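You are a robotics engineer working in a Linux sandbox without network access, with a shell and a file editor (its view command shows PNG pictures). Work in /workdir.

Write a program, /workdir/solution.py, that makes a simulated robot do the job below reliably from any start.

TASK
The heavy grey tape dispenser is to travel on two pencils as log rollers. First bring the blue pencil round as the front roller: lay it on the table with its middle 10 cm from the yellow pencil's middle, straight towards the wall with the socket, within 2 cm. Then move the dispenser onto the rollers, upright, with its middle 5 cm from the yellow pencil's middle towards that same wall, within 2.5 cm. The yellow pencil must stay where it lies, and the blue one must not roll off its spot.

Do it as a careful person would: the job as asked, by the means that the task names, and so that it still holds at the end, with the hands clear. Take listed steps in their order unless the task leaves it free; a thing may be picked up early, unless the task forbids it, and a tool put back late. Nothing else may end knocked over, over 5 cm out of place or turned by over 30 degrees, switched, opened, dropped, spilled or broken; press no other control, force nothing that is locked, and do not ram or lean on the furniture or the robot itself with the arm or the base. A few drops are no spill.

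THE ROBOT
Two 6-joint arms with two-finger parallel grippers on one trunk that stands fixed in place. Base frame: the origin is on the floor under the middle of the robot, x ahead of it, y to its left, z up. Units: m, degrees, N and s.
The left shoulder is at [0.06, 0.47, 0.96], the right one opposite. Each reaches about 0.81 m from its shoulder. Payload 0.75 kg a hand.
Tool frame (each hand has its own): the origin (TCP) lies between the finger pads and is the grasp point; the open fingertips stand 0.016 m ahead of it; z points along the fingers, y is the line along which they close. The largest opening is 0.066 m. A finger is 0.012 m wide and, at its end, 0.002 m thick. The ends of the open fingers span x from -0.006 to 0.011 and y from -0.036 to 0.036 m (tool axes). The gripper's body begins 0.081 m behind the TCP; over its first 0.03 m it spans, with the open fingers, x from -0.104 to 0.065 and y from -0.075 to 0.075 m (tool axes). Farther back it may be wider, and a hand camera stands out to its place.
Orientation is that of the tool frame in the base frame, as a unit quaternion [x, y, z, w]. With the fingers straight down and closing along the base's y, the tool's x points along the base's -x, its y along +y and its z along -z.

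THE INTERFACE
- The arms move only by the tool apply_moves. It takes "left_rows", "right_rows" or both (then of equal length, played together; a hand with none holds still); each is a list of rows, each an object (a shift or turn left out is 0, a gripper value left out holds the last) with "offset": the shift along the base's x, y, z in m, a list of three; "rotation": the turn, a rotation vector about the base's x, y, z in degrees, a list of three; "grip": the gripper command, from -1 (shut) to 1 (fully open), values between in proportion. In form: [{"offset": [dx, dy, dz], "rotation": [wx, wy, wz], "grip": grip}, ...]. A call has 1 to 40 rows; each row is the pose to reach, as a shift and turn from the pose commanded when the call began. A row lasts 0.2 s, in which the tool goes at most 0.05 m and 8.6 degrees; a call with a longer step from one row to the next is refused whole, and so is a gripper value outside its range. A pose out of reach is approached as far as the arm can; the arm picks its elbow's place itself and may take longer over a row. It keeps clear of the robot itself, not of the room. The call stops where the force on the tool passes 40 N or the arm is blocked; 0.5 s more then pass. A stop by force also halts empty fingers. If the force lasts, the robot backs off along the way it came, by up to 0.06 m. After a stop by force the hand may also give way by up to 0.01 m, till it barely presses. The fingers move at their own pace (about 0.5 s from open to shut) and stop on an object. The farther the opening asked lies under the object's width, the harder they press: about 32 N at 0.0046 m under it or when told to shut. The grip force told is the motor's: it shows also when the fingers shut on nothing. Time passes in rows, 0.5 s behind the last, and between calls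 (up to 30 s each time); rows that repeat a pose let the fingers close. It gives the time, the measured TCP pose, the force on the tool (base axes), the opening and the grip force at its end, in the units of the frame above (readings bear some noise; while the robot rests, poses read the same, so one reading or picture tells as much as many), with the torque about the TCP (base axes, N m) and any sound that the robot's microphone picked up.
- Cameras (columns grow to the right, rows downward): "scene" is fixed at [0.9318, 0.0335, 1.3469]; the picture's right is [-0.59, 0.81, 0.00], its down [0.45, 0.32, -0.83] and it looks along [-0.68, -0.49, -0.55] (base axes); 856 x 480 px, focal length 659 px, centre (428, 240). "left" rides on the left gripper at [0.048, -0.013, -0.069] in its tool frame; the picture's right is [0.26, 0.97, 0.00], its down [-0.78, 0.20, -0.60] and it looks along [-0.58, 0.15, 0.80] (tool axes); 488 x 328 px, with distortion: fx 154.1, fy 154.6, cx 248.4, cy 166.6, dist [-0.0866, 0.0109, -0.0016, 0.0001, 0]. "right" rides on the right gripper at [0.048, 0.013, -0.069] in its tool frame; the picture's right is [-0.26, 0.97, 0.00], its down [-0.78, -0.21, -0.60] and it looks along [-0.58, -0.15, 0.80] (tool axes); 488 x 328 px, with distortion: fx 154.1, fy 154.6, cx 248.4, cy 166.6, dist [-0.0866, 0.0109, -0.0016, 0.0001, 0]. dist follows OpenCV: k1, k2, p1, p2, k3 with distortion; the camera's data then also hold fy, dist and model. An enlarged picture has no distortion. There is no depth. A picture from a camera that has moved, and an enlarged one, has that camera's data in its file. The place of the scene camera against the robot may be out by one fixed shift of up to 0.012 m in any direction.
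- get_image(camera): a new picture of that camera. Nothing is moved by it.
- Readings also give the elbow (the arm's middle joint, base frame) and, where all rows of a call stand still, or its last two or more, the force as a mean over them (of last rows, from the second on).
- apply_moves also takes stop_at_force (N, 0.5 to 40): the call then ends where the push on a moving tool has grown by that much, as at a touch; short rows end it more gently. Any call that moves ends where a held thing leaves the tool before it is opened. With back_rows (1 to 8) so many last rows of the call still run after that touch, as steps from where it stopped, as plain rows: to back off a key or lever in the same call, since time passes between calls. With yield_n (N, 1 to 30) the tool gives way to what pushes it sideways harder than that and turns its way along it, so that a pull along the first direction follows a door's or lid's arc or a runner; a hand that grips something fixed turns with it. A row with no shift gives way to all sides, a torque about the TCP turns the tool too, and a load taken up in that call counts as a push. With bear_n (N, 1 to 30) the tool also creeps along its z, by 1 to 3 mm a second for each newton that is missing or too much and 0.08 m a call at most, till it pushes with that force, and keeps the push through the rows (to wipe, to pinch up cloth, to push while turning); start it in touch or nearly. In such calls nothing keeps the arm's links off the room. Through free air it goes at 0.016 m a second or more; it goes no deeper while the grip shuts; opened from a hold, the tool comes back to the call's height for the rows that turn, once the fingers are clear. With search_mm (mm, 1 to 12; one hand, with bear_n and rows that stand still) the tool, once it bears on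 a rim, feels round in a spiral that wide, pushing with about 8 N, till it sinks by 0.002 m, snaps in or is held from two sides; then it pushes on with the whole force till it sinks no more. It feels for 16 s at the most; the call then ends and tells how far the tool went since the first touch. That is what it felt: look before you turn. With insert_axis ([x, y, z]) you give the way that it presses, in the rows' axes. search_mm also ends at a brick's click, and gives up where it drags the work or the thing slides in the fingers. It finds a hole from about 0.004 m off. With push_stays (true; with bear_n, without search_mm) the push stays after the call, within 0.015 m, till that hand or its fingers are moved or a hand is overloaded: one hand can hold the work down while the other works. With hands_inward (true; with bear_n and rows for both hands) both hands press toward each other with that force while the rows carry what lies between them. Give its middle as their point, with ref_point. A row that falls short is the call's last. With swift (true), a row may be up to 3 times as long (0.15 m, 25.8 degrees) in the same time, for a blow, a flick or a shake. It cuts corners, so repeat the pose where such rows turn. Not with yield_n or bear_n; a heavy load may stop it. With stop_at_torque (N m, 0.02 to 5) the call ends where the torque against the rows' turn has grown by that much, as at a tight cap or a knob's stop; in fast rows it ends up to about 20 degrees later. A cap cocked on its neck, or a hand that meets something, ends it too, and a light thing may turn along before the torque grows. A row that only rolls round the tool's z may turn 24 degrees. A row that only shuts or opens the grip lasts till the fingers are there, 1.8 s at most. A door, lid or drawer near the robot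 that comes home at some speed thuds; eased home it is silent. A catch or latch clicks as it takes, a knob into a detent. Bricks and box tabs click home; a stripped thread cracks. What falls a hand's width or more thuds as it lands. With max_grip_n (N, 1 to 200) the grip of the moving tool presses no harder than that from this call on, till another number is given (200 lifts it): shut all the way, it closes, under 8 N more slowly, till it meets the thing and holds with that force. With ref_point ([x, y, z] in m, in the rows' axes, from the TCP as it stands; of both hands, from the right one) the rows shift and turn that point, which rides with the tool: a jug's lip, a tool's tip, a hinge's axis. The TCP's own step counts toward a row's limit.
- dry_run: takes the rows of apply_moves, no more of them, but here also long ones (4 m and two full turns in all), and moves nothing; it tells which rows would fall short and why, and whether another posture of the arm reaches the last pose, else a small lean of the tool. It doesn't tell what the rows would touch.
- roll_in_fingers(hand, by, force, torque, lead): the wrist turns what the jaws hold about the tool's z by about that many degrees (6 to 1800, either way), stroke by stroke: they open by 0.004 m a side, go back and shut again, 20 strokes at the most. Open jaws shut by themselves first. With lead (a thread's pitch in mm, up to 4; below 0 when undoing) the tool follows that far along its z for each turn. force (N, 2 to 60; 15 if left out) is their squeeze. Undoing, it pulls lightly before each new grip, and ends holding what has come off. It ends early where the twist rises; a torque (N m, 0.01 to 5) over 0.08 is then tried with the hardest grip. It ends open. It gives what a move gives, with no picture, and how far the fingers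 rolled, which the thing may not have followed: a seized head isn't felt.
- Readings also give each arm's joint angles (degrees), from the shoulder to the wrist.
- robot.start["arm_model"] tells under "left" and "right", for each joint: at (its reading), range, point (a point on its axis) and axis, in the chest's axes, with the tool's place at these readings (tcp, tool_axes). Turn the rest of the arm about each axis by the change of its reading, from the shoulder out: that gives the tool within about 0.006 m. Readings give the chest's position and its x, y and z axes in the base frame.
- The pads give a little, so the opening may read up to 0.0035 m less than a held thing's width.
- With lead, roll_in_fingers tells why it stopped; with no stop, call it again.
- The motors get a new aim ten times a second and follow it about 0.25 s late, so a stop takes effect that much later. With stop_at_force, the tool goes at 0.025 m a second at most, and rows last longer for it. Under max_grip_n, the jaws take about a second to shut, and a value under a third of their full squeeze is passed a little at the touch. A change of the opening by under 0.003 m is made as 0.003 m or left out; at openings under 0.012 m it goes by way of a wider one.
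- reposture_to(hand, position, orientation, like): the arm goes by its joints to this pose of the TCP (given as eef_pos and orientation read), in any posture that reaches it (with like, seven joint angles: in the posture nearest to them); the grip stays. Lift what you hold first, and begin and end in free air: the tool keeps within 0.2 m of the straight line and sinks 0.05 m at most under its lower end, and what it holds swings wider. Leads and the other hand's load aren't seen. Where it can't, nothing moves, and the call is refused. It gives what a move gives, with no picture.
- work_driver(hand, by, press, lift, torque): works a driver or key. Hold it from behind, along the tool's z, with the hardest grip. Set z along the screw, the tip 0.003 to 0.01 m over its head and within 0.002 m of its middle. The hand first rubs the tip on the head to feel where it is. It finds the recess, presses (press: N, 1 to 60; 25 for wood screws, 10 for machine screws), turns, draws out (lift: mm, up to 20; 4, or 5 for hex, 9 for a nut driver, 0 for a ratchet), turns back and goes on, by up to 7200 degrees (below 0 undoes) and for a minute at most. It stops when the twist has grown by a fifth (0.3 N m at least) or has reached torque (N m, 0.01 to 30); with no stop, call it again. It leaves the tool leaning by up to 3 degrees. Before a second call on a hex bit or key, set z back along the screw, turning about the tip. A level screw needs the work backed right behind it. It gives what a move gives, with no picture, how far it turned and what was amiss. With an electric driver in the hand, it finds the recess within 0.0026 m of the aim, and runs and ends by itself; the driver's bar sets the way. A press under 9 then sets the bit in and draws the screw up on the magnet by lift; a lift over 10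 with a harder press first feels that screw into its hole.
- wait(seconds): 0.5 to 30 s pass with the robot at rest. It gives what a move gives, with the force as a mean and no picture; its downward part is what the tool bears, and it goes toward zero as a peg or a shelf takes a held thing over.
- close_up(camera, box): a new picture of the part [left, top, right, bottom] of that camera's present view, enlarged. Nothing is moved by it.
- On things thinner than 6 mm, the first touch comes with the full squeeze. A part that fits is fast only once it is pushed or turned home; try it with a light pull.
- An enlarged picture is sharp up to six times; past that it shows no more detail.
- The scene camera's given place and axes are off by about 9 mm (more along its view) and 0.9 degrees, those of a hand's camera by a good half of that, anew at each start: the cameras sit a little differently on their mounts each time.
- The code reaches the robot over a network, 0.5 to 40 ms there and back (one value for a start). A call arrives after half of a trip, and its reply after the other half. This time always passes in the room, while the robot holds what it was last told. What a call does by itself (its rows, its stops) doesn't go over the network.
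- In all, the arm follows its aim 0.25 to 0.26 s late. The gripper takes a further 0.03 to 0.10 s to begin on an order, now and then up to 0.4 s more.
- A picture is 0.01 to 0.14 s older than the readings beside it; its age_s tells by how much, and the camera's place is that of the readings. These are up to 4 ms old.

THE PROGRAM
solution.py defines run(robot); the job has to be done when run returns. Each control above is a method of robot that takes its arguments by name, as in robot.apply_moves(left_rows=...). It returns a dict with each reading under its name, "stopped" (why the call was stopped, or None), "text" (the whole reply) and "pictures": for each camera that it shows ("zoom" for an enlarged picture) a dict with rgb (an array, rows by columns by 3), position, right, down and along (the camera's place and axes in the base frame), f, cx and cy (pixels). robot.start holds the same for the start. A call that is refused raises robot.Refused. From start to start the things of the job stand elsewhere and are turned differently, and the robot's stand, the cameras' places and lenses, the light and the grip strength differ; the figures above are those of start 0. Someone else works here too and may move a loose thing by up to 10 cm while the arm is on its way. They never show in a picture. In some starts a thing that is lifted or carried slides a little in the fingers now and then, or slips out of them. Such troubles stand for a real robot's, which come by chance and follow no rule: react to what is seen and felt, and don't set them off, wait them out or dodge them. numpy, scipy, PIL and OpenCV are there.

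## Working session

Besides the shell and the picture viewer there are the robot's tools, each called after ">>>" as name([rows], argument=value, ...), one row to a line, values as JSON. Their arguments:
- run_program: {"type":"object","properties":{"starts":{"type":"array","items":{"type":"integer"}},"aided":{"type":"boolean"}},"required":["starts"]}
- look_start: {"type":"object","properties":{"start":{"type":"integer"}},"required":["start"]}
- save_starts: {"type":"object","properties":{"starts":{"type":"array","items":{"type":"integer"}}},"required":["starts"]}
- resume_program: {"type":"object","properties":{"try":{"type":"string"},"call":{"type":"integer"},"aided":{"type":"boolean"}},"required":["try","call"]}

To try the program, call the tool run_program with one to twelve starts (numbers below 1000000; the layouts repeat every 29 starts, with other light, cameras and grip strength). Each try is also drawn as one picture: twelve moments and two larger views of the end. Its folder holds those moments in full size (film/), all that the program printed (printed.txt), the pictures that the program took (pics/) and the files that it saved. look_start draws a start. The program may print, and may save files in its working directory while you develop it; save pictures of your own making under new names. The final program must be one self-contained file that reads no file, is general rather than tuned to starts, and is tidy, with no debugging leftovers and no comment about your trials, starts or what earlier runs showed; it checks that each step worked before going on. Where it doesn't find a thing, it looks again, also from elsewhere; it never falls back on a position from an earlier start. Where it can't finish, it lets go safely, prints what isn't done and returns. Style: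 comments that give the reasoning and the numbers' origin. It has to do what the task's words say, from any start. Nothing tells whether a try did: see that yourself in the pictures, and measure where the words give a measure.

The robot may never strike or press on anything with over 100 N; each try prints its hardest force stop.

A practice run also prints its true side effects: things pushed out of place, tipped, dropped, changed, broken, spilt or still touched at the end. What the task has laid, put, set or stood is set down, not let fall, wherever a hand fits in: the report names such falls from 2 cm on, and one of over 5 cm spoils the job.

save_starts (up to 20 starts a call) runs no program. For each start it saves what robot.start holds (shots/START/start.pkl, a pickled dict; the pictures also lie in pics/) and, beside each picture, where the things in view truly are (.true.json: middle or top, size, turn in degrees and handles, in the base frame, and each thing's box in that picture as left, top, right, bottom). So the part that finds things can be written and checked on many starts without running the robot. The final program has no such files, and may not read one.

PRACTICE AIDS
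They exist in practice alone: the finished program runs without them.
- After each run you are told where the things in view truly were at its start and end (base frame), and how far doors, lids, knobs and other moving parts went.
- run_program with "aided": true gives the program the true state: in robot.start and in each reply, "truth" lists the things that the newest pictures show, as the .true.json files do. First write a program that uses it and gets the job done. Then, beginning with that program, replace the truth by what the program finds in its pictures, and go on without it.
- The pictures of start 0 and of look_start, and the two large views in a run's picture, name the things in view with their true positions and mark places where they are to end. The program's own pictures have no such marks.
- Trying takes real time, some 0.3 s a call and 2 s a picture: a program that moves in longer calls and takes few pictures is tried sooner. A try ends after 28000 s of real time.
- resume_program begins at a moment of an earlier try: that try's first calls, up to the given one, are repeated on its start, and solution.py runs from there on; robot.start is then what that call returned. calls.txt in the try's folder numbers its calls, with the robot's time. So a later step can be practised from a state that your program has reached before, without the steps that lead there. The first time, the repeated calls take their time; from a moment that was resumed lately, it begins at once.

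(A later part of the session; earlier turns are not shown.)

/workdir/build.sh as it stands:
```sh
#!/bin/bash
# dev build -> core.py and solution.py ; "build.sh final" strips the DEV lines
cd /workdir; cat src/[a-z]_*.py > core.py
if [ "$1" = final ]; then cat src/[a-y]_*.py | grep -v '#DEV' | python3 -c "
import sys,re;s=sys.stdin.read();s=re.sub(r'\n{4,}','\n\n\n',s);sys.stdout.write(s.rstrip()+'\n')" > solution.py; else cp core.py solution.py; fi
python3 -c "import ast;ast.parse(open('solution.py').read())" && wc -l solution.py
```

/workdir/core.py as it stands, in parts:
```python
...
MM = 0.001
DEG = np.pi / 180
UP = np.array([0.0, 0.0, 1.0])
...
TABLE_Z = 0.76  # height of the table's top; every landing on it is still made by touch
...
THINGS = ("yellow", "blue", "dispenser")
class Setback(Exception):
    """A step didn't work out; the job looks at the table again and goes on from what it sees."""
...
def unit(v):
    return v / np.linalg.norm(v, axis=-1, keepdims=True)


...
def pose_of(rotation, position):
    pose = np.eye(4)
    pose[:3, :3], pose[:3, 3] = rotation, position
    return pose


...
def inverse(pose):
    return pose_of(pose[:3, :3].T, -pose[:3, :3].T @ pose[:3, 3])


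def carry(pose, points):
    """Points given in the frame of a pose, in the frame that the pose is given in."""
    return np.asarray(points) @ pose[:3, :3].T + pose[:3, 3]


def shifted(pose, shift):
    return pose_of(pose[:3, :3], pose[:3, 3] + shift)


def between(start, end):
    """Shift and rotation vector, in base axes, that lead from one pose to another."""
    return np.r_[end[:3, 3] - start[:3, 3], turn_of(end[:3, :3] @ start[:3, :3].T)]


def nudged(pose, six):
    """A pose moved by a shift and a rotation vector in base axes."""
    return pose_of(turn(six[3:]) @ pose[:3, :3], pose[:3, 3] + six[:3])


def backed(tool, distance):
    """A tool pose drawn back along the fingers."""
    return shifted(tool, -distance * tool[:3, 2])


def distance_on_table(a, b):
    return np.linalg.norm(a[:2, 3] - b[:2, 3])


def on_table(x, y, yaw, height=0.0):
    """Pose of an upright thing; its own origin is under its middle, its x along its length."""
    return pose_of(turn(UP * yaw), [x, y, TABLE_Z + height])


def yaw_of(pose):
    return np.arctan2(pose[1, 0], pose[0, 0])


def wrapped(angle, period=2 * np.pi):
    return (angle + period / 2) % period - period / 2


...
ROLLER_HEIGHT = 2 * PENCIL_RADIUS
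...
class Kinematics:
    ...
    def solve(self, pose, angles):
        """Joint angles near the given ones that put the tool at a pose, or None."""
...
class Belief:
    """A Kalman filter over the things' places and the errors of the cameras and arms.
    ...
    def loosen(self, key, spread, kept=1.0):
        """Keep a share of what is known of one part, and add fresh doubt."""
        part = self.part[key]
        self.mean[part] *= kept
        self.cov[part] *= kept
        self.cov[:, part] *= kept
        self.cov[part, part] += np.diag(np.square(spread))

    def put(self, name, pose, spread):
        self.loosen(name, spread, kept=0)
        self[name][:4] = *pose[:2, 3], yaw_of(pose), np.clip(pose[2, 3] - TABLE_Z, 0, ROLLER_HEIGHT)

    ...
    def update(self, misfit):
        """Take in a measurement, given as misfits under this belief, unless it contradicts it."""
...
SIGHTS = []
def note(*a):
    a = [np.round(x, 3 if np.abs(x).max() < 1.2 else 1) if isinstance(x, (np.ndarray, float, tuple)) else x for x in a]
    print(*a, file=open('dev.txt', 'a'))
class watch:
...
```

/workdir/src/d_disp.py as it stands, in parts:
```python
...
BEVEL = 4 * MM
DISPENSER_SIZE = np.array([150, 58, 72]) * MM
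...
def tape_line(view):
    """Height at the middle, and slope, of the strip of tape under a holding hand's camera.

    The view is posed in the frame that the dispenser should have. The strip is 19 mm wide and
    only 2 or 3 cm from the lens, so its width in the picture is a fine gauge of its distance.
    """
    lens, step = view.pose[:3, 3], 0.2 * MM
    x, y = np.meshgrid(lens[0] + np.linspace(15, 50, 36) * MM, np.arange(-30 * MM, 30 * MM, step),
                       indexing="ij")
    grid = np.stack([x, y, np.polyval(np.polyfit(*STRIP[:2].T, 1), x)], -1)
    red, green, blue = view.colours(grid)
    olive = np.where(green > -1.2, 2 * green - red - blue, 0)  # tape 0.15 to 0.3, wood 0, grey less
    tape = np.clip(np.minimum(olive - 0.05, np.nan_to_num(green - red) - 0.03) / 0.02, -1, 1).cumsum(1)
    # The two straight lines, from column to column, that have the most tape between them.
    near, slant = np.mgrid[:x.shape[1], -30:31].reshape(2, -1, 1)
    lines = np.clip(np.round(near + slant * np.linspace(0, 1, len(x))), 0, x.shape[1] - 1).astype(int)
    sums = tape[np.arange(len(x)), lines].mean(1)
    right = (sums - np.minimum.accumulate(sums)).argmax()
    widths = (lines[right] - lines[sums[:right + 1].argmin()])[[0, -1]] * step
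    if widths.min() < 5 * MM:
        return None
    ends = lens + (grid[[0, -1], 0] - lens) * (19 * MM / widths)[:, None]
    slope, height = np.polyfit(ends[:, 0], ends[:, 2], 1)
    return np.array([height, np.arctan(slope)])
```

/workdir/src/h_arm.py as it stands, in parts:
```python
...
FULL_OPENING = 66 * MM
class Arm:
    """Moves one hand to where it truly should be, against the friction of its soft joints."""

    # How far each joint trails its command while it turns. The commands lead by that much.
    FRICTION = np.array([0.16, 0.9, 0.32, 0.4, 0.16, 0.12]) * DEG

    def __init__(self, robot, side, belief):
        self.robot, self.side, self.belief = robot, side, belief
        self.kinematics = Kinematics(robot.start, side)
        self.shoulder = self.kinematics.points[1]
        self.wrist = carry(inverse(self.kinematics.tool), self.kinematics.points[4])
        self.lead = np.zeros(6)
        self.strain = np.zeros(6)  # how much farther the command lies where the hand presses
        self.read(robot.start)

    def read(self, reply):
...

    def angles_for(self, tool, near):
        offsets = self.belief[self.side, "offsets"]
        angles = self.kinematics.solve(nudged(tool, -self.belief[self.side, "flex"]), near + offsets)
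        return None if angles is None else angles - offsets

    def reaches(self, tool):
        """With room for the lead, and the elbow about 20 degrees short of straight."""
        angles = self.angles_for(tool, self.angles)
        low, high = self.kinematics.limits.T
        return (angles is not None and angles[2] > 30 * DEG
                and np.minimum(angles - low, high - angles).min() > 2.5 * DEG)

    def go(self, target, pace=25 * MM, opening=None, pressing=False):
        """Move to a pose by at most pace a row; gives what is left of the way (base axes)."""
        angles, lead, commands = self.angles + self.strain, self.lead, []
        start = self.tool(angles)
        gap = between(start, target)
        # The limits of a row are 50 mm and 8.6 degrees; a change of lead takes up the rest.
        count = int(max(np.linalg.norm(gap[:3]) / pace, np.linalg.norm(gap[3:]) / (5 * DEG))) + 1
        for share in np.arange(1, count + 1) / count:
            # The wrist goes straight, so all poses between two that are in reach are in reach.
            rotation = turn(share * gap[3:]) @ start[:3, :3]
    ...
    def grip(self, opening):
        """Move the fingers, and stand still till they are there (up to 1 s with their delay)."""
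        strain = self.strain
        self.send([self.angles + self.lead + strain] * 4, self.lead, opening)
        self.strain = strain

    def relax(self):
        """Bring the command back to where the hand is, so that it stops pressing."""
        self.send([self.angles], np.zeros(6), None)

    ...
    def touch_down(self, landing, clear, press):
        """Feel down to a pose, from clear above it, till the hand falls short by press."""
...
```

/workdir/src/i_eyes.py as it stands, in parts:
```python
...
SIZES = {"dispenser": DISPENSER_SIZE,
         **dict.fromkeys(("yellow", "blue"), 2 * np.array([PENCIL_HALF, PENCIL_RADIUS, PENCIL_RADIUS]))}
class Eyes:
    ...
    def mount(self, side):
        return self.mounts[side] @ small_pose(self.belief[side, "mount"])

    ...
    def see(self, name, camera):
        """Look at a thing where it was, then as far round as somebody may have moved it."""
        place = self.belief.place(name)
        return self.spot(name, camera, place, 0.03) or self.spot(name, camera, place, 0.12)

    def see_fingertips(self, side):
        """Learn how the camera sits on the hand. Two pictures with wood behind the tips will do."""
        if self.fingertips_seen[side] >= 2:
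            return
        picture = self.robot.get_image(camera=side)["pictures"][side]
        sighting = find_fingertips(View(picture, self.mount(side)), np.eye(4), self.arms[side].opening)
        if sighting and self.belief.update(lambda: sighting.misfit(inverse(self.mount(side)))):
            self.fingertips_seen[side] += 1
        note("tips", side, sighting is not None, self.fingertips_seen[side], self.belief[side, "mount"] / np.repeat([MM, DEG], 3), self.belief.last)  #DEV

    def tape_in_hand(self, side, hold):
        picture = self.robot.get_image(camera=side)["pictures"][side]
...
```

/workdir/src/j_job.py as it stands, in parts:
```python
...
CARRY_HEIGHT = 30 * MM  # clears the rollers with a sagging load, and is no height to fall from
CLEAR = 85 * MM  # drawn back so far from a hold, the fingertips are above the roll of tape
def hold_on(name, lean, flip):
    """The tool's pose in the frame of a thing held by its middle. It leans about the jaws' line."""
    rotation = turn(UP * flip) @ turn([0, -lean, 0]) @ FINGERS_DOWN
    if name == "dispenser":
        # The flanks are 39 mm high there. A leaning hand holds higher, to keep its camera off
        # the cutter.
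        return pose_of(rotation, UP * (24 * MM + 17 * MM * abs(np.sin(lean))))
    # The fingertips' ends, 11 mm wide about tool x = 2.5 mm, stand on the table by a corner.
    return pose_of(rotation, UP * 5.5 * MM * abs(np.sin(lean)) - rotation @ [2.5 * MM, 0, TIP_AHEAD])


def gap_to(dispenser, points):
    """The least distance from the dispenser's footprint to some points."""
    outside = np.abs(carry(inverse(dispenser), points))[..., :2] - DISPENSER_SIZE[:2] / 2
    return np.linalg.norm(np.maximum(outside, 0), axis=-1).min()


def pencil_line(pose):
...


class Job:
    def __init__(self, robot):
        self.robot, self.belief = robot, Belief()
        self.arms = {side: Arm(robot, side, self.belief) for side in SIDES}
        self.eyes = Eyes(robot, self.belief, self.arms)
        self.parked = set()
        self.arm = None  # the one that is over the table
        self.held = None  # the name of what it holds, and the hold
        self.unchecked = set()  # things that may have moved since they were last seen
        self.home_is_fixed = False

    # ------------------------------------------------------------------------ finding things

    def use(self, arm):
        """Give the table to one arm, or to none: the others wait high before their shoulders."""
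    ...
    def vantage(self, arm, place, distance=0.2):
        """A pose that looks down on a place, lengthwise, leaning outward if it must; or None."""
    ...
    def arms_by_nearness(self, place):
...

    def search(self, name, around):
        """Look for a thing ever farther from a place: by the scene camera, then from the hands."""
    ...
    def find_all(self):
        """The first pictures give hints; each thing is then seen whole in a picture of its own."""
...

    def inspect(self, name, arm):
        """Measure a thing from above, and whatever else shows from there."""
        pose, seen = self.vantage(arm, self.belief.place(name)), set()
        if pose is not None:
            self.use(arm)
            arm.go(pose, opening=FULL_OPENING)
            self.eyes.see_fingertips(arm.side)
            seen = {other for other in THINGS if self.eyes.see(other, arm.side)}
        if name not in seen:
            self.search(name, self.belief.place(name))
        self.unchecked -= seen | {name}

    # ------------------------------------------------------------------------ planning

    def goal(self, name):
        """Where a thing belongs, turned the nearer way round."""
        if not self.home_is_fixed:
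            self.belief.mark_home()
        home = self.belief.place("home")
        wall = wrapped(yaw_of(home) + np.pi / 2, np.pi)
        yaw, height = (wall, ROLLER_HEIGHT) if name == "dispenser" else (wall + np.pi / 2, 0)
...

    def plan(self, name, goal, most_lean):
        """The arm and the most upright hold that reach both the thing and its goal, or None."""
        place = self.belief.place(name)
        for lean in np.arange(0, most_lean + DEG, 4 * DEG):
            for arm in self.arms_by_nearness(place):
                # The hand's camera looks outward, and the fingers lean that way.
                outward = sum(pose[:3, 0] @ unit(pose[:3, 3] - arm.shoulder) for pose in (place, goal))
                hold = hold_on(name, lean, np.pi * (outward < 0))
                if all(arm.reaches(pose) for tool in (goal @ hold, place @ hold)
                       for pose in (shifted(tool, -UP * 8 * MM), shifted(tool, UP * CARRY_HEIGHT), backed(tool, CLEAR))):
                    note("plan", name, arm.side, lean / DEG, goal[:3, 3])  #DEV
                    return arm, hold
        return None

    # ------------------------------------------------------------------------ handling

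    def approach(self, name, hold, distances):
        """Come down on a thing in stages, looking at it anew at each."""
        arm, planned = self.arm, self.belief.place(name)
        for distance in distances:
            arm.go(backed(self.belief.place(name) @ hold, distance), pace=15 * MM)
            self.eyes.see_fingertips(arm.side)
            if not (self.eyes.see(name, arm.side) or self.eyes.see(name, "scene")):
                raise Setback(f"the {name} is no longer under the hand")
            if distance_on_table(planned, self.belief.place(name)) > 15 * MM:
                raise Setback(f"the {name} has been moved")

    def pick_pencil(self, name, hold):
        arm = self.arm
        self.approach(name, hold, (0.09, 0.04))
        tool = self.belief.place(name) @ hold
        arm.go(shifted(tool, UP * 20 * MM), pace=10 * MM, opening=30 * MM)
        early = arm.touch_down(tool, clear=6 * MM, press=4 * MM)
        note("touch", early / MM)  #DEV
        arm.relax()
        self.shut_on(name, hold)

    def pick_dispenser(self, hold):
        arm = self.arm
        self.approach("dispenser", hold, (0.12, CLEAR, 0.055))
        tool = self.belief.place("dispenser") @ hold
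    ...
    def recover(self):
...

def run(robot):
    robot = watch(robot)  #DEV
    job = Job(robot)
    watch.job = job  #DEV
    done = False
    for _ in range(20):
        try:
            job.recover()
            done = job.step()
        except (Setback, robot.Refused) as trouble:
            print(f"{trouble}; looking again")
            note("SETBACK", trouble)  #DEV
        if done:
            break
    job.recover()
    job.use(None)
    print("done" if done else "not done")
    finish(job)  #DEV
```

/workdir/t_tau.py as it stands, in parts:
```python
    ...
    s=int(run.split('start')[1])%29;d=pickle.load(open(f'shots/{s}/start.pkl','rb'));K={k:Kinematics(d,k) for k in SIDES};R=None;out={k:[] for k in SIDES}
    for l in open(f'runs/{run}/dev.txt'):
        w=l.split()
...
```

```bash
cd /workdir && cat > ed.py <<'E'
def sub(f,a,b,n=1):
    f='/workdir/src/'+f;s=open(f).read(); assert a in s,(f,a); open(f,'w').write(s.replace(a,b,n))
def cut(f,a,b,new):
    f='/workdir/src/'+f;s=open(f).read();i=s.index(a);j=s.index(b,i) if b else len(s);open(f,'w').write(s[:i]+new+s[j:])
E
python3 - <<'E'
from ed import *
cut('d_disp.py','    tape = np.clip','    # The two straight','''    level = np.maximum(0.06, 0.4 * np.percentile(olive, 80, axis=1, keepdims=True))
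    tape = np.clip((olive - level) / 0.03, -1, 1).cumsum(1)
''')
cut('h_arm.py','    def angles_for','    def go(','''    def angles_for(self, tool, near):
        """The readings at which the tool is truly at a pose, or as near as the arm stretches."""
        tool = nudged(tool, -self.belief[self.side, "flex"])
        stretch = carry(tool, self.wrist) - self.shoulder
        tool = shifted(tool, stretch * min(self.STRETCH / np.linalg.norm(stretch) - 1, 0))
        offsets = self.belief[self.side, "offsets"]
        angles = self.kinematics.solve(tool, near + offsets)
        return None if angles is None else angles - offsets

    def reaches(self, tool, laden=False):
        """Whether a pose leaves the joints room for their lead, and the elbow bent.

        The straighter the arm, the more of the joints' friction reads as force on the tool.
        Under a load that would pass the 40 N stop with the elbow below about 40 degrees.
        """
        angles = self.angles_for(tool, self.angles)
        low, high = self.kinematics.limits.T
        return (angles is not None and angles[2] > (46 if laden else 38) * DEG
                and np.minimum(angles - low, high - angles).min() > 2.5 * DEG)

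''')
sub('h_arm.py','''0.12]) * DEG
''','''0.12]) * DEG
    STRETCH = 0.597  # from shoulder to wrist at the most; the straight arm has 0.606
''')
sub('i_eyes.py','''        if sighting and self''','''        SIGHTS.append(dict(n=watch.n, name="tips", pic=picture, cam=self.mount(side), opening=self.arms[side].opening, got=sighting is not None))  #DEV
        if sighting and self''')
cut('j_job.py','        # The flanks are','    # The fingertips','''        # The flanks are 39 mm high there. A leaning hand holds a little higher and nearer to
        # the cutter, which then passes 1 cm under the hand's camera.
        return pose_of(rotation, (UP * 24 + np.array([-15, 0, 10]) * np.sin(lean)) * MM)
''')
sub('j_job.py','''        self.home_is_fixed = False
''','''        self.home_is_fixed = False
        self.lost_sight = False
''')
cut('j_job.py','    def inspect(','    # ------------------------------------------------------------------------ planning','''    def inspect(self, name, arm=None):
        """Measure a thing from above, and tick off the others that show where they were."""
        before = {other: self.belief.place(other) for other in THINGS}
        if arm is None:  # beyond 0.7 m, the arm that is already there would look too flatly
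            near = self.arm and np.linalg.norm((before[name][:3, 3] - self.arm.shoulder)[:2]) < 0.7
            arm = self.arm if near else self.arms_by_nearness(before[name])[0]
        pose, seen = self.vantage(arm, before[name]), []
        if pose is not None:
            self.use(arm)
            arm.go(pose, opening=FULL_OPENING)
            self.eyes.see_fingertips(arm.side)
            seen = [other for other in THINGS if self.eyes.see(other, arm.side)]
        for other in seen:
            self.unchecked.discard(other)
            if distance_on_table(before[other], self.belief.place(other)) > 12 * MM:
                self.unchecked.add(other)  # to be confirmed from straight above its new place
        if name not in seen:
            self.search(name, before[name])
            self.unchecked.discard(name)

''')
cut('j_job.py','    def plan(','def run(','''    def plan(self, name, goal, most_lean):
        """The arm and the most upright hold that reach both the thing and its goal, or None."""
        place = self.belief.place(name)
        for lean in np.arange(0, most_lean + DEG, 4 * DEG):
            for arm in self.arms_by_nearness(place):
                # The hand's camera looks outward, and the fingers lean that way.
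                outward = sum(pose[:3, 0] @ unit(pose[:3, 3] - arm.shoulder) for pose in (place, goal))
                hold = hold_on(name, lean, np.pi * (outward < 0))
                if all(arm.reaches(pose @ hold, laden=True) and arm.reaches(aloft(pose) @ hold, laden=True)
                       and arm.reaches(backed(pose @ hold, CLEAR)) for pose in (goal, place)):
                    note("plan", name, arm.side, lean / DEG, goal[:3, 3])  #DEV
                    return arm, hold
        return None

    # ------------------------------------------------------------------------ handling

    def approach(self, name, hold, distances, opening):
        """Come down on a thing in stages, looking at it anew at each; gives the pose to hold it at."""
        arm, planned = self.arm, self.belief.place(name)
        for distance in distances:
            arm.go(backed(self.belief.place(name) @ hold, distance), 15 * MM, opening)
            self.eyes.see_fingertips(arm.side)
            if not (self.eyes.see(name, arm.side) or self.eyes.see(name, "scene") or self.lost_sight):
                # If it is still there when seen from higher up, it was only hard to see from here.
                self.lost_sight = True
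                raise Setback(f"the {name} is no longer under the hand")
            if distance_on_table(planned, self.belief.place(name)) > 15 * MM:
                raise Setback(f"the {name} has been moved")
        self.lost_sight = False
        return self.belief.place(name) @ hold

    def pick_pencil(self, name, hold):
        tool = self.approach(name, hold, (0.09, 0.04), opening=30 * MM)
        early = self.arm.touch_down(tool, clear=8 * MM, press=4 * MM)
        note("touch", early / MM)  #DEV
        self.arm.relax()
        self.shut_on(name, hold)

    def pick_dispenser(self, hold):
        arm = self.arm
        tool = self.approach("dispenser", hold, (0.12, CLEAR, 0.06), FULL_OPENING)
        # The fingertips pass the flanks' upper edges 32 mm before the hold; centre them above that.
        for distance in np.array([50, 46, 43, 40]) * MM:
            left = arm.go(backed(tool, distance), pace=5 * MM)
            if abs(left @ tool[:3, 1]) < 1.2 * MM:
                break
        for distance in np.array([30, 20, 10, 0]) * MM:
            left = arm.go(backed(tool, distance), pace=5 * MM)
            if left @ tool[:3, 2] > 8 * MM:
                raise Setback("a finger came down on the dispenser")
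        self.shut_on("dispenser", hold)

    def shut_on(self, name, hold):
        self.held = name, hold
        self.arm.grip(0)
        self.check_hold()

    def holding(self):
        # The opening reads up to 3.5 mm under a held thing's width.
        return -5 * MM < self.arm.opening - SIZES[self.held[0]][1] < 3 * MM

    def check_hold(self):
        if not self.holding():
            raise Setback(f"the {self.held[0]} is not in the fingers")

    def deliver(self, goal):
        """Carry what is held to its goal, low and in short legs, and set it down."""
        arm, (name, hold) = self.arm, self.held
        heavy = name == "dispenser"
        leg, pace = (12 * MM, 6 * MM) if heavy else (40 * MM, 10 * MM)
        first = self.eyes.tape_in_hand(arm.side, hold) if heavy else None
        place = self.belief.place(name)
        start = aloft(place)
        way = between(start, aloft(goal))
        legs = int(max(np.linalg.norm(way[:3]) / leg, np.linalg.norm(way[3:]) / (25 * DEG))) + 1
        # Straight up first; levelling out then also makes up for the sag under the load.
        for pose in (pose_of(place[:3, :3], start[:3, 3]),
                     *(nudged(start, share * way) for share in np.linspace(0, 1, legs + 1))):
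            arm.go(pose @ self.held[1], pace)
            self.check_hold()
            if first is not None:
                now = self.eyes.tape_in_hand(arm.side, hold)
                sunk, swung = (np.inf, 0) if now is None else first - now
                note("slid", np.array([sunk / MM, swung / DEG]))  #DEV
                if sunk > 18 * MM or abs(swung) > 20 * DEG:
                    raise Setback("the dispenser is sliding out of the fingers")
                if sunk > 3 * MM:
                    self.held = name, shifted(hold, UP * sunk)
        self.set_down(goal)

    def set_down(self, place):
        arm, (name, hold) = self.arm, self.held
        early = arm.touch_down(place @ hold, arm.tool()[2, 3] - (place @ hold)[2, 3] - 6 * MM,
                               press=(12 if name == "dispenser" else 5) * MM)
        note("touch", early / MM)  #DEV
        self.let_go(place[2, 3])

    def let_go(self, level):
        arm, (name, hold) = self.arm, self.held
        arm.relax()
        place = arm.tool() @ inverse(hold)
        place[2, 3] = level
        self.belief.put(name, place, [8 * MM, 8 * MM, 4 * DEG, *Belief.ASKEW[3:]])
        arm.grip(SIZES[name][1] + 16 * MM)
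        self.held = None
        if name == "dispenser":
            for roller in ("yellow", "blue"):
                self.belief.loosen(roller, [3 * MM, 3 * MM, 2 * DEG, 0, 0, 0])

    def clear_hand(self):
        """Put down what the hand may still hold, and draw it back along its fingers."""
        if self.held and self.holding():
            place = self.arm.tool() @ inverse(self.held[1])
            self.set_down(on_table(*place[:2, 3], yaw_of(place)))
        elif self.held:
            self.let_go(TABLE_Z)
        if self.arm:
            tool = self.arm.tool()
            for distance in np.array([15, 40, 80, 140]) * MM:
                if self.arm.tool()[2, 3] < TABLE_Z + 0.14:
                    self.arm.go(backed(tool, distance), pace=distance / 4 * 0.5 + 4 * MM)

    def move(self, name, goal_of, most_lean):
        """Take a thing to the pose that goal_of gives, which follows what is seen meanwhile."""
        plan = self.plan(name, goal_of(), most_lean)
        if plan is None:
            return False
        arm, hold = plan
        self.inspect(name, arm)
        if self.arm is not arm or self.unchecked:
            return True  # things aren't where the plan took them to be: the next round plans anew
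        self.unchecked.add(name)
        if name == "dispenser":
            self.home_is_fixed = True
            self.unchecked.update(THINGS)
            self.pick_dispenser(hold)
        else:
            self.pick_pencil(name, hold)
        self.deliver(goal_of())
        return True

    def off(self, name):
        return distance_on_table(self.belief.place(name), self.goal(name))

    def in_place(self, name):
        place, goal = self.belief.place(name), self.goal(name)
        # Well inside the task's 20 and 25 mm, as a place is seen to within some 4 mm.
        allowed = {"yellow": 12, "blue": 14 if self.home_is_fixed else 9, "dispenser": 15}[name] * MM
        if name == "dispenser":
            rollers = carry(inverse(place), [self.belief.place(roller)[:3, 3] for roller in ("yellow", "blue")])
            if np.abs(rollers[:, 0]).max() > DISPENSER_SIZE[0] / 2 - 2 * BEVEL:
                return False
        return distance_on_table(place, goal) < allowed and abs(wrapped(yaw_of(place) - yaw_of(goal))) < 15 * DEG

    def lay(self, name):
        dispenser, place, goal = self.belief.place("dispenser"), self.belief.place(name), self.goal(name)
        way = [pencil_line(nudged(place, share * between(place, goal))) for share in np.linspace(0, 1, 20)]
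        if gap_to(dispenser, way) < 4 * MM:
            aside = self.goal("dispenser")
            aside = aside @ pose_of(np.eye(3), [0, 0.15 * self.dispenser_side, -ROLLER_HEIGHT])
            self.shift_dispenser(lambda: aside)
        elif not self.move(name, lambda: self.goal(name), 40 * DEG):
            raise Setback(f"the {name} pencil is out of reach")

    def shift_dispenser(self, goal_of):
        goal = goal_of()
        near = goal[:3, 1] * np.sign(carry(inverse(goal), self.belief.place("dispenser")[:3, 3])[1])
        if not any(self.move("dispenser", lambda: shifted(goal_of(), near * short * MM), lean * DEG)
                   for short, lean in ((0, 20), (6, 28), (35, 20), (50, 28), (0, 40), (50, 40))):
            raise Setback("the dispenser is out of reach")

    def step(self):
        """Do the first thing that is still to be done; tells whether there was none."""
        self.clear_hand()
        if len(self.belief.known) < len(THINGS):
            self.find_all()
            self.unchecked.add("blue")
            self.dispenser_side = np.sign(carry(inverse(self.goal("dispenser")), self.belief.place("dispenser")[:3, 3])[1])
        for name in 2 * ("dispenser", "blue", "yellow"):
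            if name in self.unchecked:
                self.inspect(name)
        note("STATE", np.array([self.off(n) for n in THINGS]) / MM)  #DEV
        if not self.in_place("yellow"):
            self.lay("yellow")
        elif not self.in_place("blue"):
            self.lay("blue")
        elif not self.in_place("dispenser"):
            self.shift_dispenser(lambda: self.goal("dispenser"))
        else:
            return True
        return False


''')
sub('j_job.py','def gap_to','''def aloft(place):
    return on_table(*place[:2, 3], yaw_of(place), CARRY_HEIGHT)


def gap_to''')
sub('j_job.py','            job.recover()\n','')
sub('j_job.py','job.recover()','job.clear_hand()')
sub('j_job.py','''            print(f"{trouble}; looking again")
''','''            pass
''')
sub('j_job.py','range(20)','range(12)')
E
cat > rep.py <<'E'
"""rep.py RUNPREFIX : one line a try from dev.txt"""
import sys,glob,re,numpy as np
for d in sorted(sum((glob.glob(f'/workdir/runs/{p}*') for p in sys.argv[1:]),[])):
    o=[];sl=[];F=0;none=0
    for l in open(d+'/dev.txt'):
        w=l.split()
        if w[0]=='plan':o.append(f'{w[1][0]}{w[2][0].upper()}{float(w[3]):.0f}')
        if w[0]=='SETBACK':o.append('!'+re.sub(r'.*hand\): ','',l[8:-1])[4:32]+f'#{n}!')
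        if w[0]=='touch':o.append(f't{float(w[1]):.0f}')
        if w[0]=='STATE':o.append('('+','.join('%.0f'%float(x) for x in l[7:-2].split())+')')
        if w[0]=='slid':sl.append(np.array(l[6:-2].split(),float))
        if w[0]=='see' and('NONE' in l or 'REJ' in l):none+=1
        if w[0][0]=='#':n=w[0][1:];F=max(F,np.linalg.norm(eval(re.search(r'F (\[.*?\])',l)[1])))
    print(d.split('/')[-1],' '.join(o),'| slid',np.abs(sl).max(0).round().tolist() if sl else '','F',int(F),'miss',none)
E
./build.sh; (python3 mock.py 27; grep -E "plan" /tmp/mock/dev.txt; python3 mock.py 0 move:blue:0.03:0.05 slip:dispenser:0.15:0.03;grep -E "plan" /tmp/mock/dev.txt)
```

```text
1286 solution.py
done
calls 196 t 155.5 off [1.0, 5.4, 0.7]
MOCK end ['27'] [0.0, 4.4, 1.3]
plan blue right 0.0 [ 0.464 -0.099  0.76 ]
plan dispenser left 24.0 [ 0.41  -0.045  0.767]
plan dispenser right 0.0 [ 0.406 -0.09   0.767]
MOCK ['move', 'blue', '0.03', '0.05']
MOCK fall dispenser 0.029
MOCK ['slip', 'dispenser', '0.15', '0.03']
done
calls 344 t 264.4 off [0.9, 1.1, 1.1]
MOCK end ['0', 'move:blue:0.03:0.05', 'slip:dispenser:0.15:0.03'] [1.3, 1.7, 2.0]
plan blue right 0.0 [ 0.572 -0.645  0.76 ]
plan dispenser right 24.0 [ 0.542 -0.606  0.767]
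plan dispenser right 8.0 [ 0.645 -0.503  0.76 ]
plan yellow right 0.0 [ 0.504 -0.574  0.76 ]
plan blue right 0.0 [ 0.576 -0.645  0.76 ]
plan dispenser right 8.0 [ 0.54  -0.61   0.767]
```

>>> run_program(starts=[2,0,27], aided=true)

```text
start 2: the program ran to its end; ended at 125 s after 132 calls; force stops 0; side effects: none; picture: runs/011_start2/film.png
truly, at the start (base frame, m): pencil middle [0.399, -0.14, 0.764], turned -90.0 degrees; table front strip top [0.325, -0.17, 0.76], turned -90.0 degrees; tape dispenser middle [0.381, 0.13, 0.796], turned 0.0 degrees; pencil middle [0.322, -0.006, 0.764], turned -90.0 degrees; blue card middle [0.535, 0.185, 0.76], its own corners [[0.476, 0.222, 0.76], [0.481, 0.14, 0.76], [0.594, 0.148, 0.76], [0.589, 0.23, 0.76]], 100% lying open; water brush middle [0.514, -0.119, 0.772], turned 147.0 degrees; pen cap middle [0.536, 0.046, 0.771], turned -105.0 degrees; gift box lid middle [0.535, 0.33, 0.788], turned -94.0 degrees; blank white card middle [0.517, -0.366, 0.765], its own corners [[0.475, -0.422, 0.765], [0.557, -0.423, 0.765], [0.559, -0.31, 0.765], [0.477, -0.309, 0.765]], 100% lying open; gift box middle [0.535, 0.33, 0.776], turned -94.0 degrees; harbour brush pen middle [0.588, 0.03, 0.77], turned -105.0 degrees; lagoon brush pen middle [0.606, 0.037, 0.77], turned 72.0 degrees; flamingo card middle [0.619, -0.098, 0.765], its own corners [[0.557, -0.065, 0.765], [0.568, -0.147, 0.765], [0.68, -0.131, 0.765], [0.669, -0.05, 0.765]], 100% lying open; terry cloth middle [0.644, -0.268, 0.772], its own corners [[0.656, -0.173, 0.768], [0.629, -0.319, 0.768], [0.631, -0.402, 0.772], [0.604, -0.191, 0.781]], 52% lying open; glass craft mat middle [0.65, -0.171, 0.762], turned -90.0 degrees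; rubber stamp middle [0.655, 0.26, 0.772], turned -96.0 degrees
truly, at the end (base frame, m): pencil middle [0.425, -0.009, 0.764], turned -90.0 degrees; table front strip top [0.325, -0.17, 0.76], turned -90.0 degrees; tape dispenser middle [0.377, -0.008, 0.803], turned 0.0 degrees; pencil middle [0.324, -0.008, 0.764], turned -90.0 degrees; tumbler middle [0.54, 0.47, 0.806], turned -90.0 degrees; sponge middle [0.53, -0.525, 0.776]; gift box lid middle [0.535, 0.33, 0.788], turned -94.0 degrees; blank white card middle [0.517, -0.366, 0.765], its own corners [[0.475, -0.422, 0.765], [0.557, -0.423, 0.765], [0.559, -0.31, 0.765], [0.477, -0.309, 0.765]], 100% lying open; gift box middle [0.535, 0.33, 0.776], turned -94.0 degrees
done
calls 132 t 125.1 off [0.5, 3.0, 3.3]

start 0: the program ran to its end; ended at 566 s after 563 calls; force stops 11, the hardest at 40 N; side effects: none; picture: runs/011_start0/film.png
truly, at the start (base frame, m): pencil middle [0.42, -0.776, 0.764], turned -135.0 degrees; table front strip top [0.392, -0.704, 0.76], turned -135.0 degrees; tape dispenser middle [0.689, -0.421, 0.796], turned -45.0 degrees; pencil middle [0.507, -0.575, 0.764], turned -135.0 degrees
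truly, at the end (base frame, m): pencil middle [0.578, -0.646, 0.764], turned -136.0 degrees; table front strip top [0.392, -0.704, 0.76], turned -135.0 degrees; tape dispenser middle [0.623, -0.446, 0.796], turned -44.0 degrees; pencil middle [0.507, -0.575, 0.764], turned -135.0 degrees
not done
calls 563 t 566.1 off [0.8, 1.3, 183.4]

start 27: the program ran to its end; ended at 520 s after 599 calls; force stops 5, the hardest at 40 N; side effects: none; picture: runs/011_start27/film.png
truly, at the start (base frame, m): pencil middle [0.447, -0.183, 0.764], turned -90.0 degrees; table front strip top [0.375, -0.22, 0.76], turned -90.0 degrees; tape dispenser middle [0.351, 0.159, 0.796], turned 0.0 degrees; pencil middle [0.356, -0.087, 0.764], turned -90.0 degrees; water brush middle [0.564, -0.169, 0.772], turned 147.0 degrees; blank white card middle [0.567, -0.416, 0.765], its own corners [[0.525, -0.472, 0.765], [0.607, -0.473, 0.765], [0.609, -0.36, 0.765], [0.527, -0.359, 0.765]], 100% lying open; terry cloth middle [0.694, -0.318, 0.772], its own corners [[0.706, -0.223, 0.768], [0.679, -0.369, 0.768], [0.681, -0.452, 0.772], [0.654, -0.241, 0.781]], 52% lying open; flamingo card middle [0.669, -0.148, 0.765], its own corners [[0.607, -0.115, 0.765], [0.618, -0.197, 0.765], [0.73, -0.181, 0.765], [0.719, -0.1, 0.765]], 100% lying open; glass craft mat middle [0.7, -0.221, 0.762], turned -90.0 degrees; pen cap middle [0.586, -0.004, 0.771], turned -105.0 degrees; blue card middle [0.585, 0.135, 0.76], its own corners [[0.526, 0.172, 0.76], [0.531, 0.09, 0.76], [0.644, 0.098, 0.76], [0.639, 0.18, 0.76]], 100% lying open; melon brush pen middle [0.649, -0.064, 0.77], turned -103.0 degrees; sponge middle [0.58, -0.575, 0.776]; rosehip brush pen middle [0.659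, -0.053, 0.77], turned 74.0 degrees; harbour brush pen middle [0.638, -0.02, 0.77], turned -105.0 degrees; foxglove brush pen middle [0.663, -0.04, 0.77], turned -95.0 degrees
truly, at the end (base frame, m): pencil middle [0.457, -0.089, 0.764], turned -91.0 degrees; table front strip top [0.375, -0.22, 0.76], turned -90.0 degrees; tape dispenser middle [0.41, -0.039, 0.804], turned -1.0 degrees; pencil middle [0.362, -0.075, 0.764], turned -90.0 degrees; tumbler middle [0.59, 0.42, 0.806], turned -90.0 degrees; blank white card middle [0.567, -0.416, 0.765], its own corners [[0.525, -0.472, 0.765], [0.607, -0.473, 0.765], [0.609, -0.36, 0.765], [0.527, -0.359, 0.765]], 100% lying open; sponge middle [0.58, -0.575, 0.776]; gift box lid middle [0.585, 0.28, 0.788], turned -94.0 degrees
not done
calls 599 t 520.4 off [9.6, 0.1, 47.4]
```

```bash
cd /workdir && python3 rep.py 011
```

```text
011_start0 (0,206,240) bR0 t2 t3 (0,2,239) dR24 !force on the tool passed its#93! t2 (0,1,235) dR20 !force on the tool passed its#140! t-1 (0,1,228) dR20 !force on the tool passed its#188! t1 (1,1,220) dR16 !force on the tool passed its#234! t2 (0,1,215) dR12 !force on the tool passed its#278! t3 (0,1,211) dR12 !force on the tool passed its#327! t0 (0,1,204) dR8 !force on the tool passed its#372! t2 (1,1,199) dR4 !force on the tool passed its#415! t-2 (0,1,194) dR4 !force on the tool passed its#461! t1 (0,1,195) dR4 !force on the tool passed its#507! t1 (1,1,188) dR0 !force on the tool passed its#550! t1 | slid [1.0, 3.0] F 34 miss 77
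011_start2 (0,136,136) bR4 t2 t2 (0,2,136) dL0 t-1 (0,3,3) | slid [1.0, 3.0] F 32 miss 2
011_start27 (0,96,252) bR0 t6 t6 (0,7,252) dL20 !dispenser has been moved#68! (0,7,299) dL24 t-3 (2,6,52) dR0 !force on the tool passed its#188! t9 (2,6,46) dR0 !force on the tool passed its#230! t9 (3,6,40) dR0 !force on the tool passed its#273! t5 (4,6,37) dR0 !force on the tool passed its#316! t5 (5,9,32) dR0 !force on the tool passed its#362! t6 (8,13,23) dR0 t1 (10,17,1) dR20 t6 (10,20,119) bR0 t1 t0 (10,0,118) dL24 t-0 | slid [6.0, 5.0] F 31 miss 15
```

```bash
cd /workdir && grep -B9 -A1 -m1 "#550 " runs/011_start0/dev.txt | grep -v slid | cut -c1-135; grep -B3 -m1 "#188 " runs/011_start27/dev.txt | cut -c1-135;  grep "#362 " runs/011_start27/dev.txt | cut -c1-135; grep -h "stopped in" runs/011_start0/dev.txt | grep -v SETB | cut -c1-75 | head -8
```

```text
go right [ 0.629 -0.447  0.795] left [-0.5  2.5 -1.4]
  #545 t544.3 right 4 [ 629.5 -444.2  784. ] F [3.7, -0.8, 5.9] T [-0.1, 0.39, 0.08] w 0.066 0.1   
go right [ 0.629 -0.447  0.785] left [ 0.3 -1.3 -1. ]
  #546 t545.8 right 4 [ 629.3 -444.1  783.2] F [-8.9, -0.8, 6.6] T [-0.17, 0.05, 0.06] w 0.058 31.4   
     TRUE [([0.63, -0.444, 0.796], -45.0, 0, [0.76, 0.832])]
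  #548 t547.6 right 6 [ 624.9 -444.4  791.9] F [0.1, 0.9, -14.6] T [0.09, -0.45, -0.08] w 0.058 32.1   
go right [ 0.629 -0.447  0.814] left [ 4.9 -0.9 19.8]
     TRUE [([0.626, -0.444, 0.804], -45.0, 2, [0.766, 0.843])]
  #550 t548.9 right 5 [ 624.2 -446.8  789.6] F [2.7, -0.1, -3.8] T [-0.14, 0.1, 0.02] w 0.058 32.0 stopped in row 4 (right hand): the f
SETBACK the right arm stopped: stopped in row 4 (right hand): the force on the tool passed its limit at 40 N (the readings are from aft
go right [ 0.417 -0.032  0.814] left [-1.   3.2  9.5]
     TRUE [([0.414, -0.038, 0.815], -1.0, 1, [0.779, 0.852])]
slid [1.5 5. ]
  #188 t166.9 right 4 [412.4 -45.7 794.3] F [-15.1, -19.0, -4.3] T [0.23, -0.07, 0.0] w 0.058 31.2 stopped in row 3 (right hand): the f
  #362 t307.7 right 3 [409.3 -68.7 800.9] F [-10.2, -11.5, -5.1] T [0.06, -0.22, 0.07] w 0.058 30.6 stopped in row 3 (right hand): the 
  #93 t92.2 right 4 [ 678.2 -420.1  797. ] F [-29.6, -6.2, -3.9] T [0.05, -
  #140 t140.1 right 4 [ 670.8 -422.7  796.3] F [-28.0, -5.2, -4.8] T [0.03,
  #188 t188.4 right 5 [ 662.8 -425.6  789.4] F [-16.6, -2.5, -3.7] T [0.01,
  #234 t234.0 right 5 [ 657.5 -429.8  792.7] F [-16.5, -3.7, -3.3] T [0.2, 
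  #278 t278.2 right 5 [ 656.2 -431.3  802.1] F [1.8, -0.8, -2.4] T [-0.05, 
  #327 t326.3 right 4 [ 651.5 -436.5  792.6] F [-28.6, -3.3, -4.2] T [0.01,
  #372 t370.8 right 5 [ 645.6 -439.   790.2] F [6.5, 0.6, -2.2] T [-0.08, 0
  #415 t414.0 right 4 [ 640.7 -442.4  793.3] F [-3.0, -0.2, -3.5] T [-0.06,
```

```bash
cd /workdir && ls && wc -l src/*.py
```

```text
build.sh
core.py
ds.py
ed.py
exlib.py
mock.py
mont.py
pics
rep.py
runs
shots
sight.pkl
solution.py
src
start0
summ.py
t_dbg.py
t_dim.py
t_ds.py
t_fr.py
t_ov.py
t_pnp.py
t_reach.py
t_shots.py
t_tape.py
t_tau.py
t_tips.py
t_x.py
   90 src/a_geom.py
   84 src/b_view.py
  124 src/c_pencil.py
  215 src/d_disp.py
   36 src/e_tips.py
   47 src/f_kin.py
   97 src/g_belief.py
  119 src/h_arm.py
   90 src/i_eyes.py
  352 src/j_job.py
   32 src/z_dev.py
 1286 total
```

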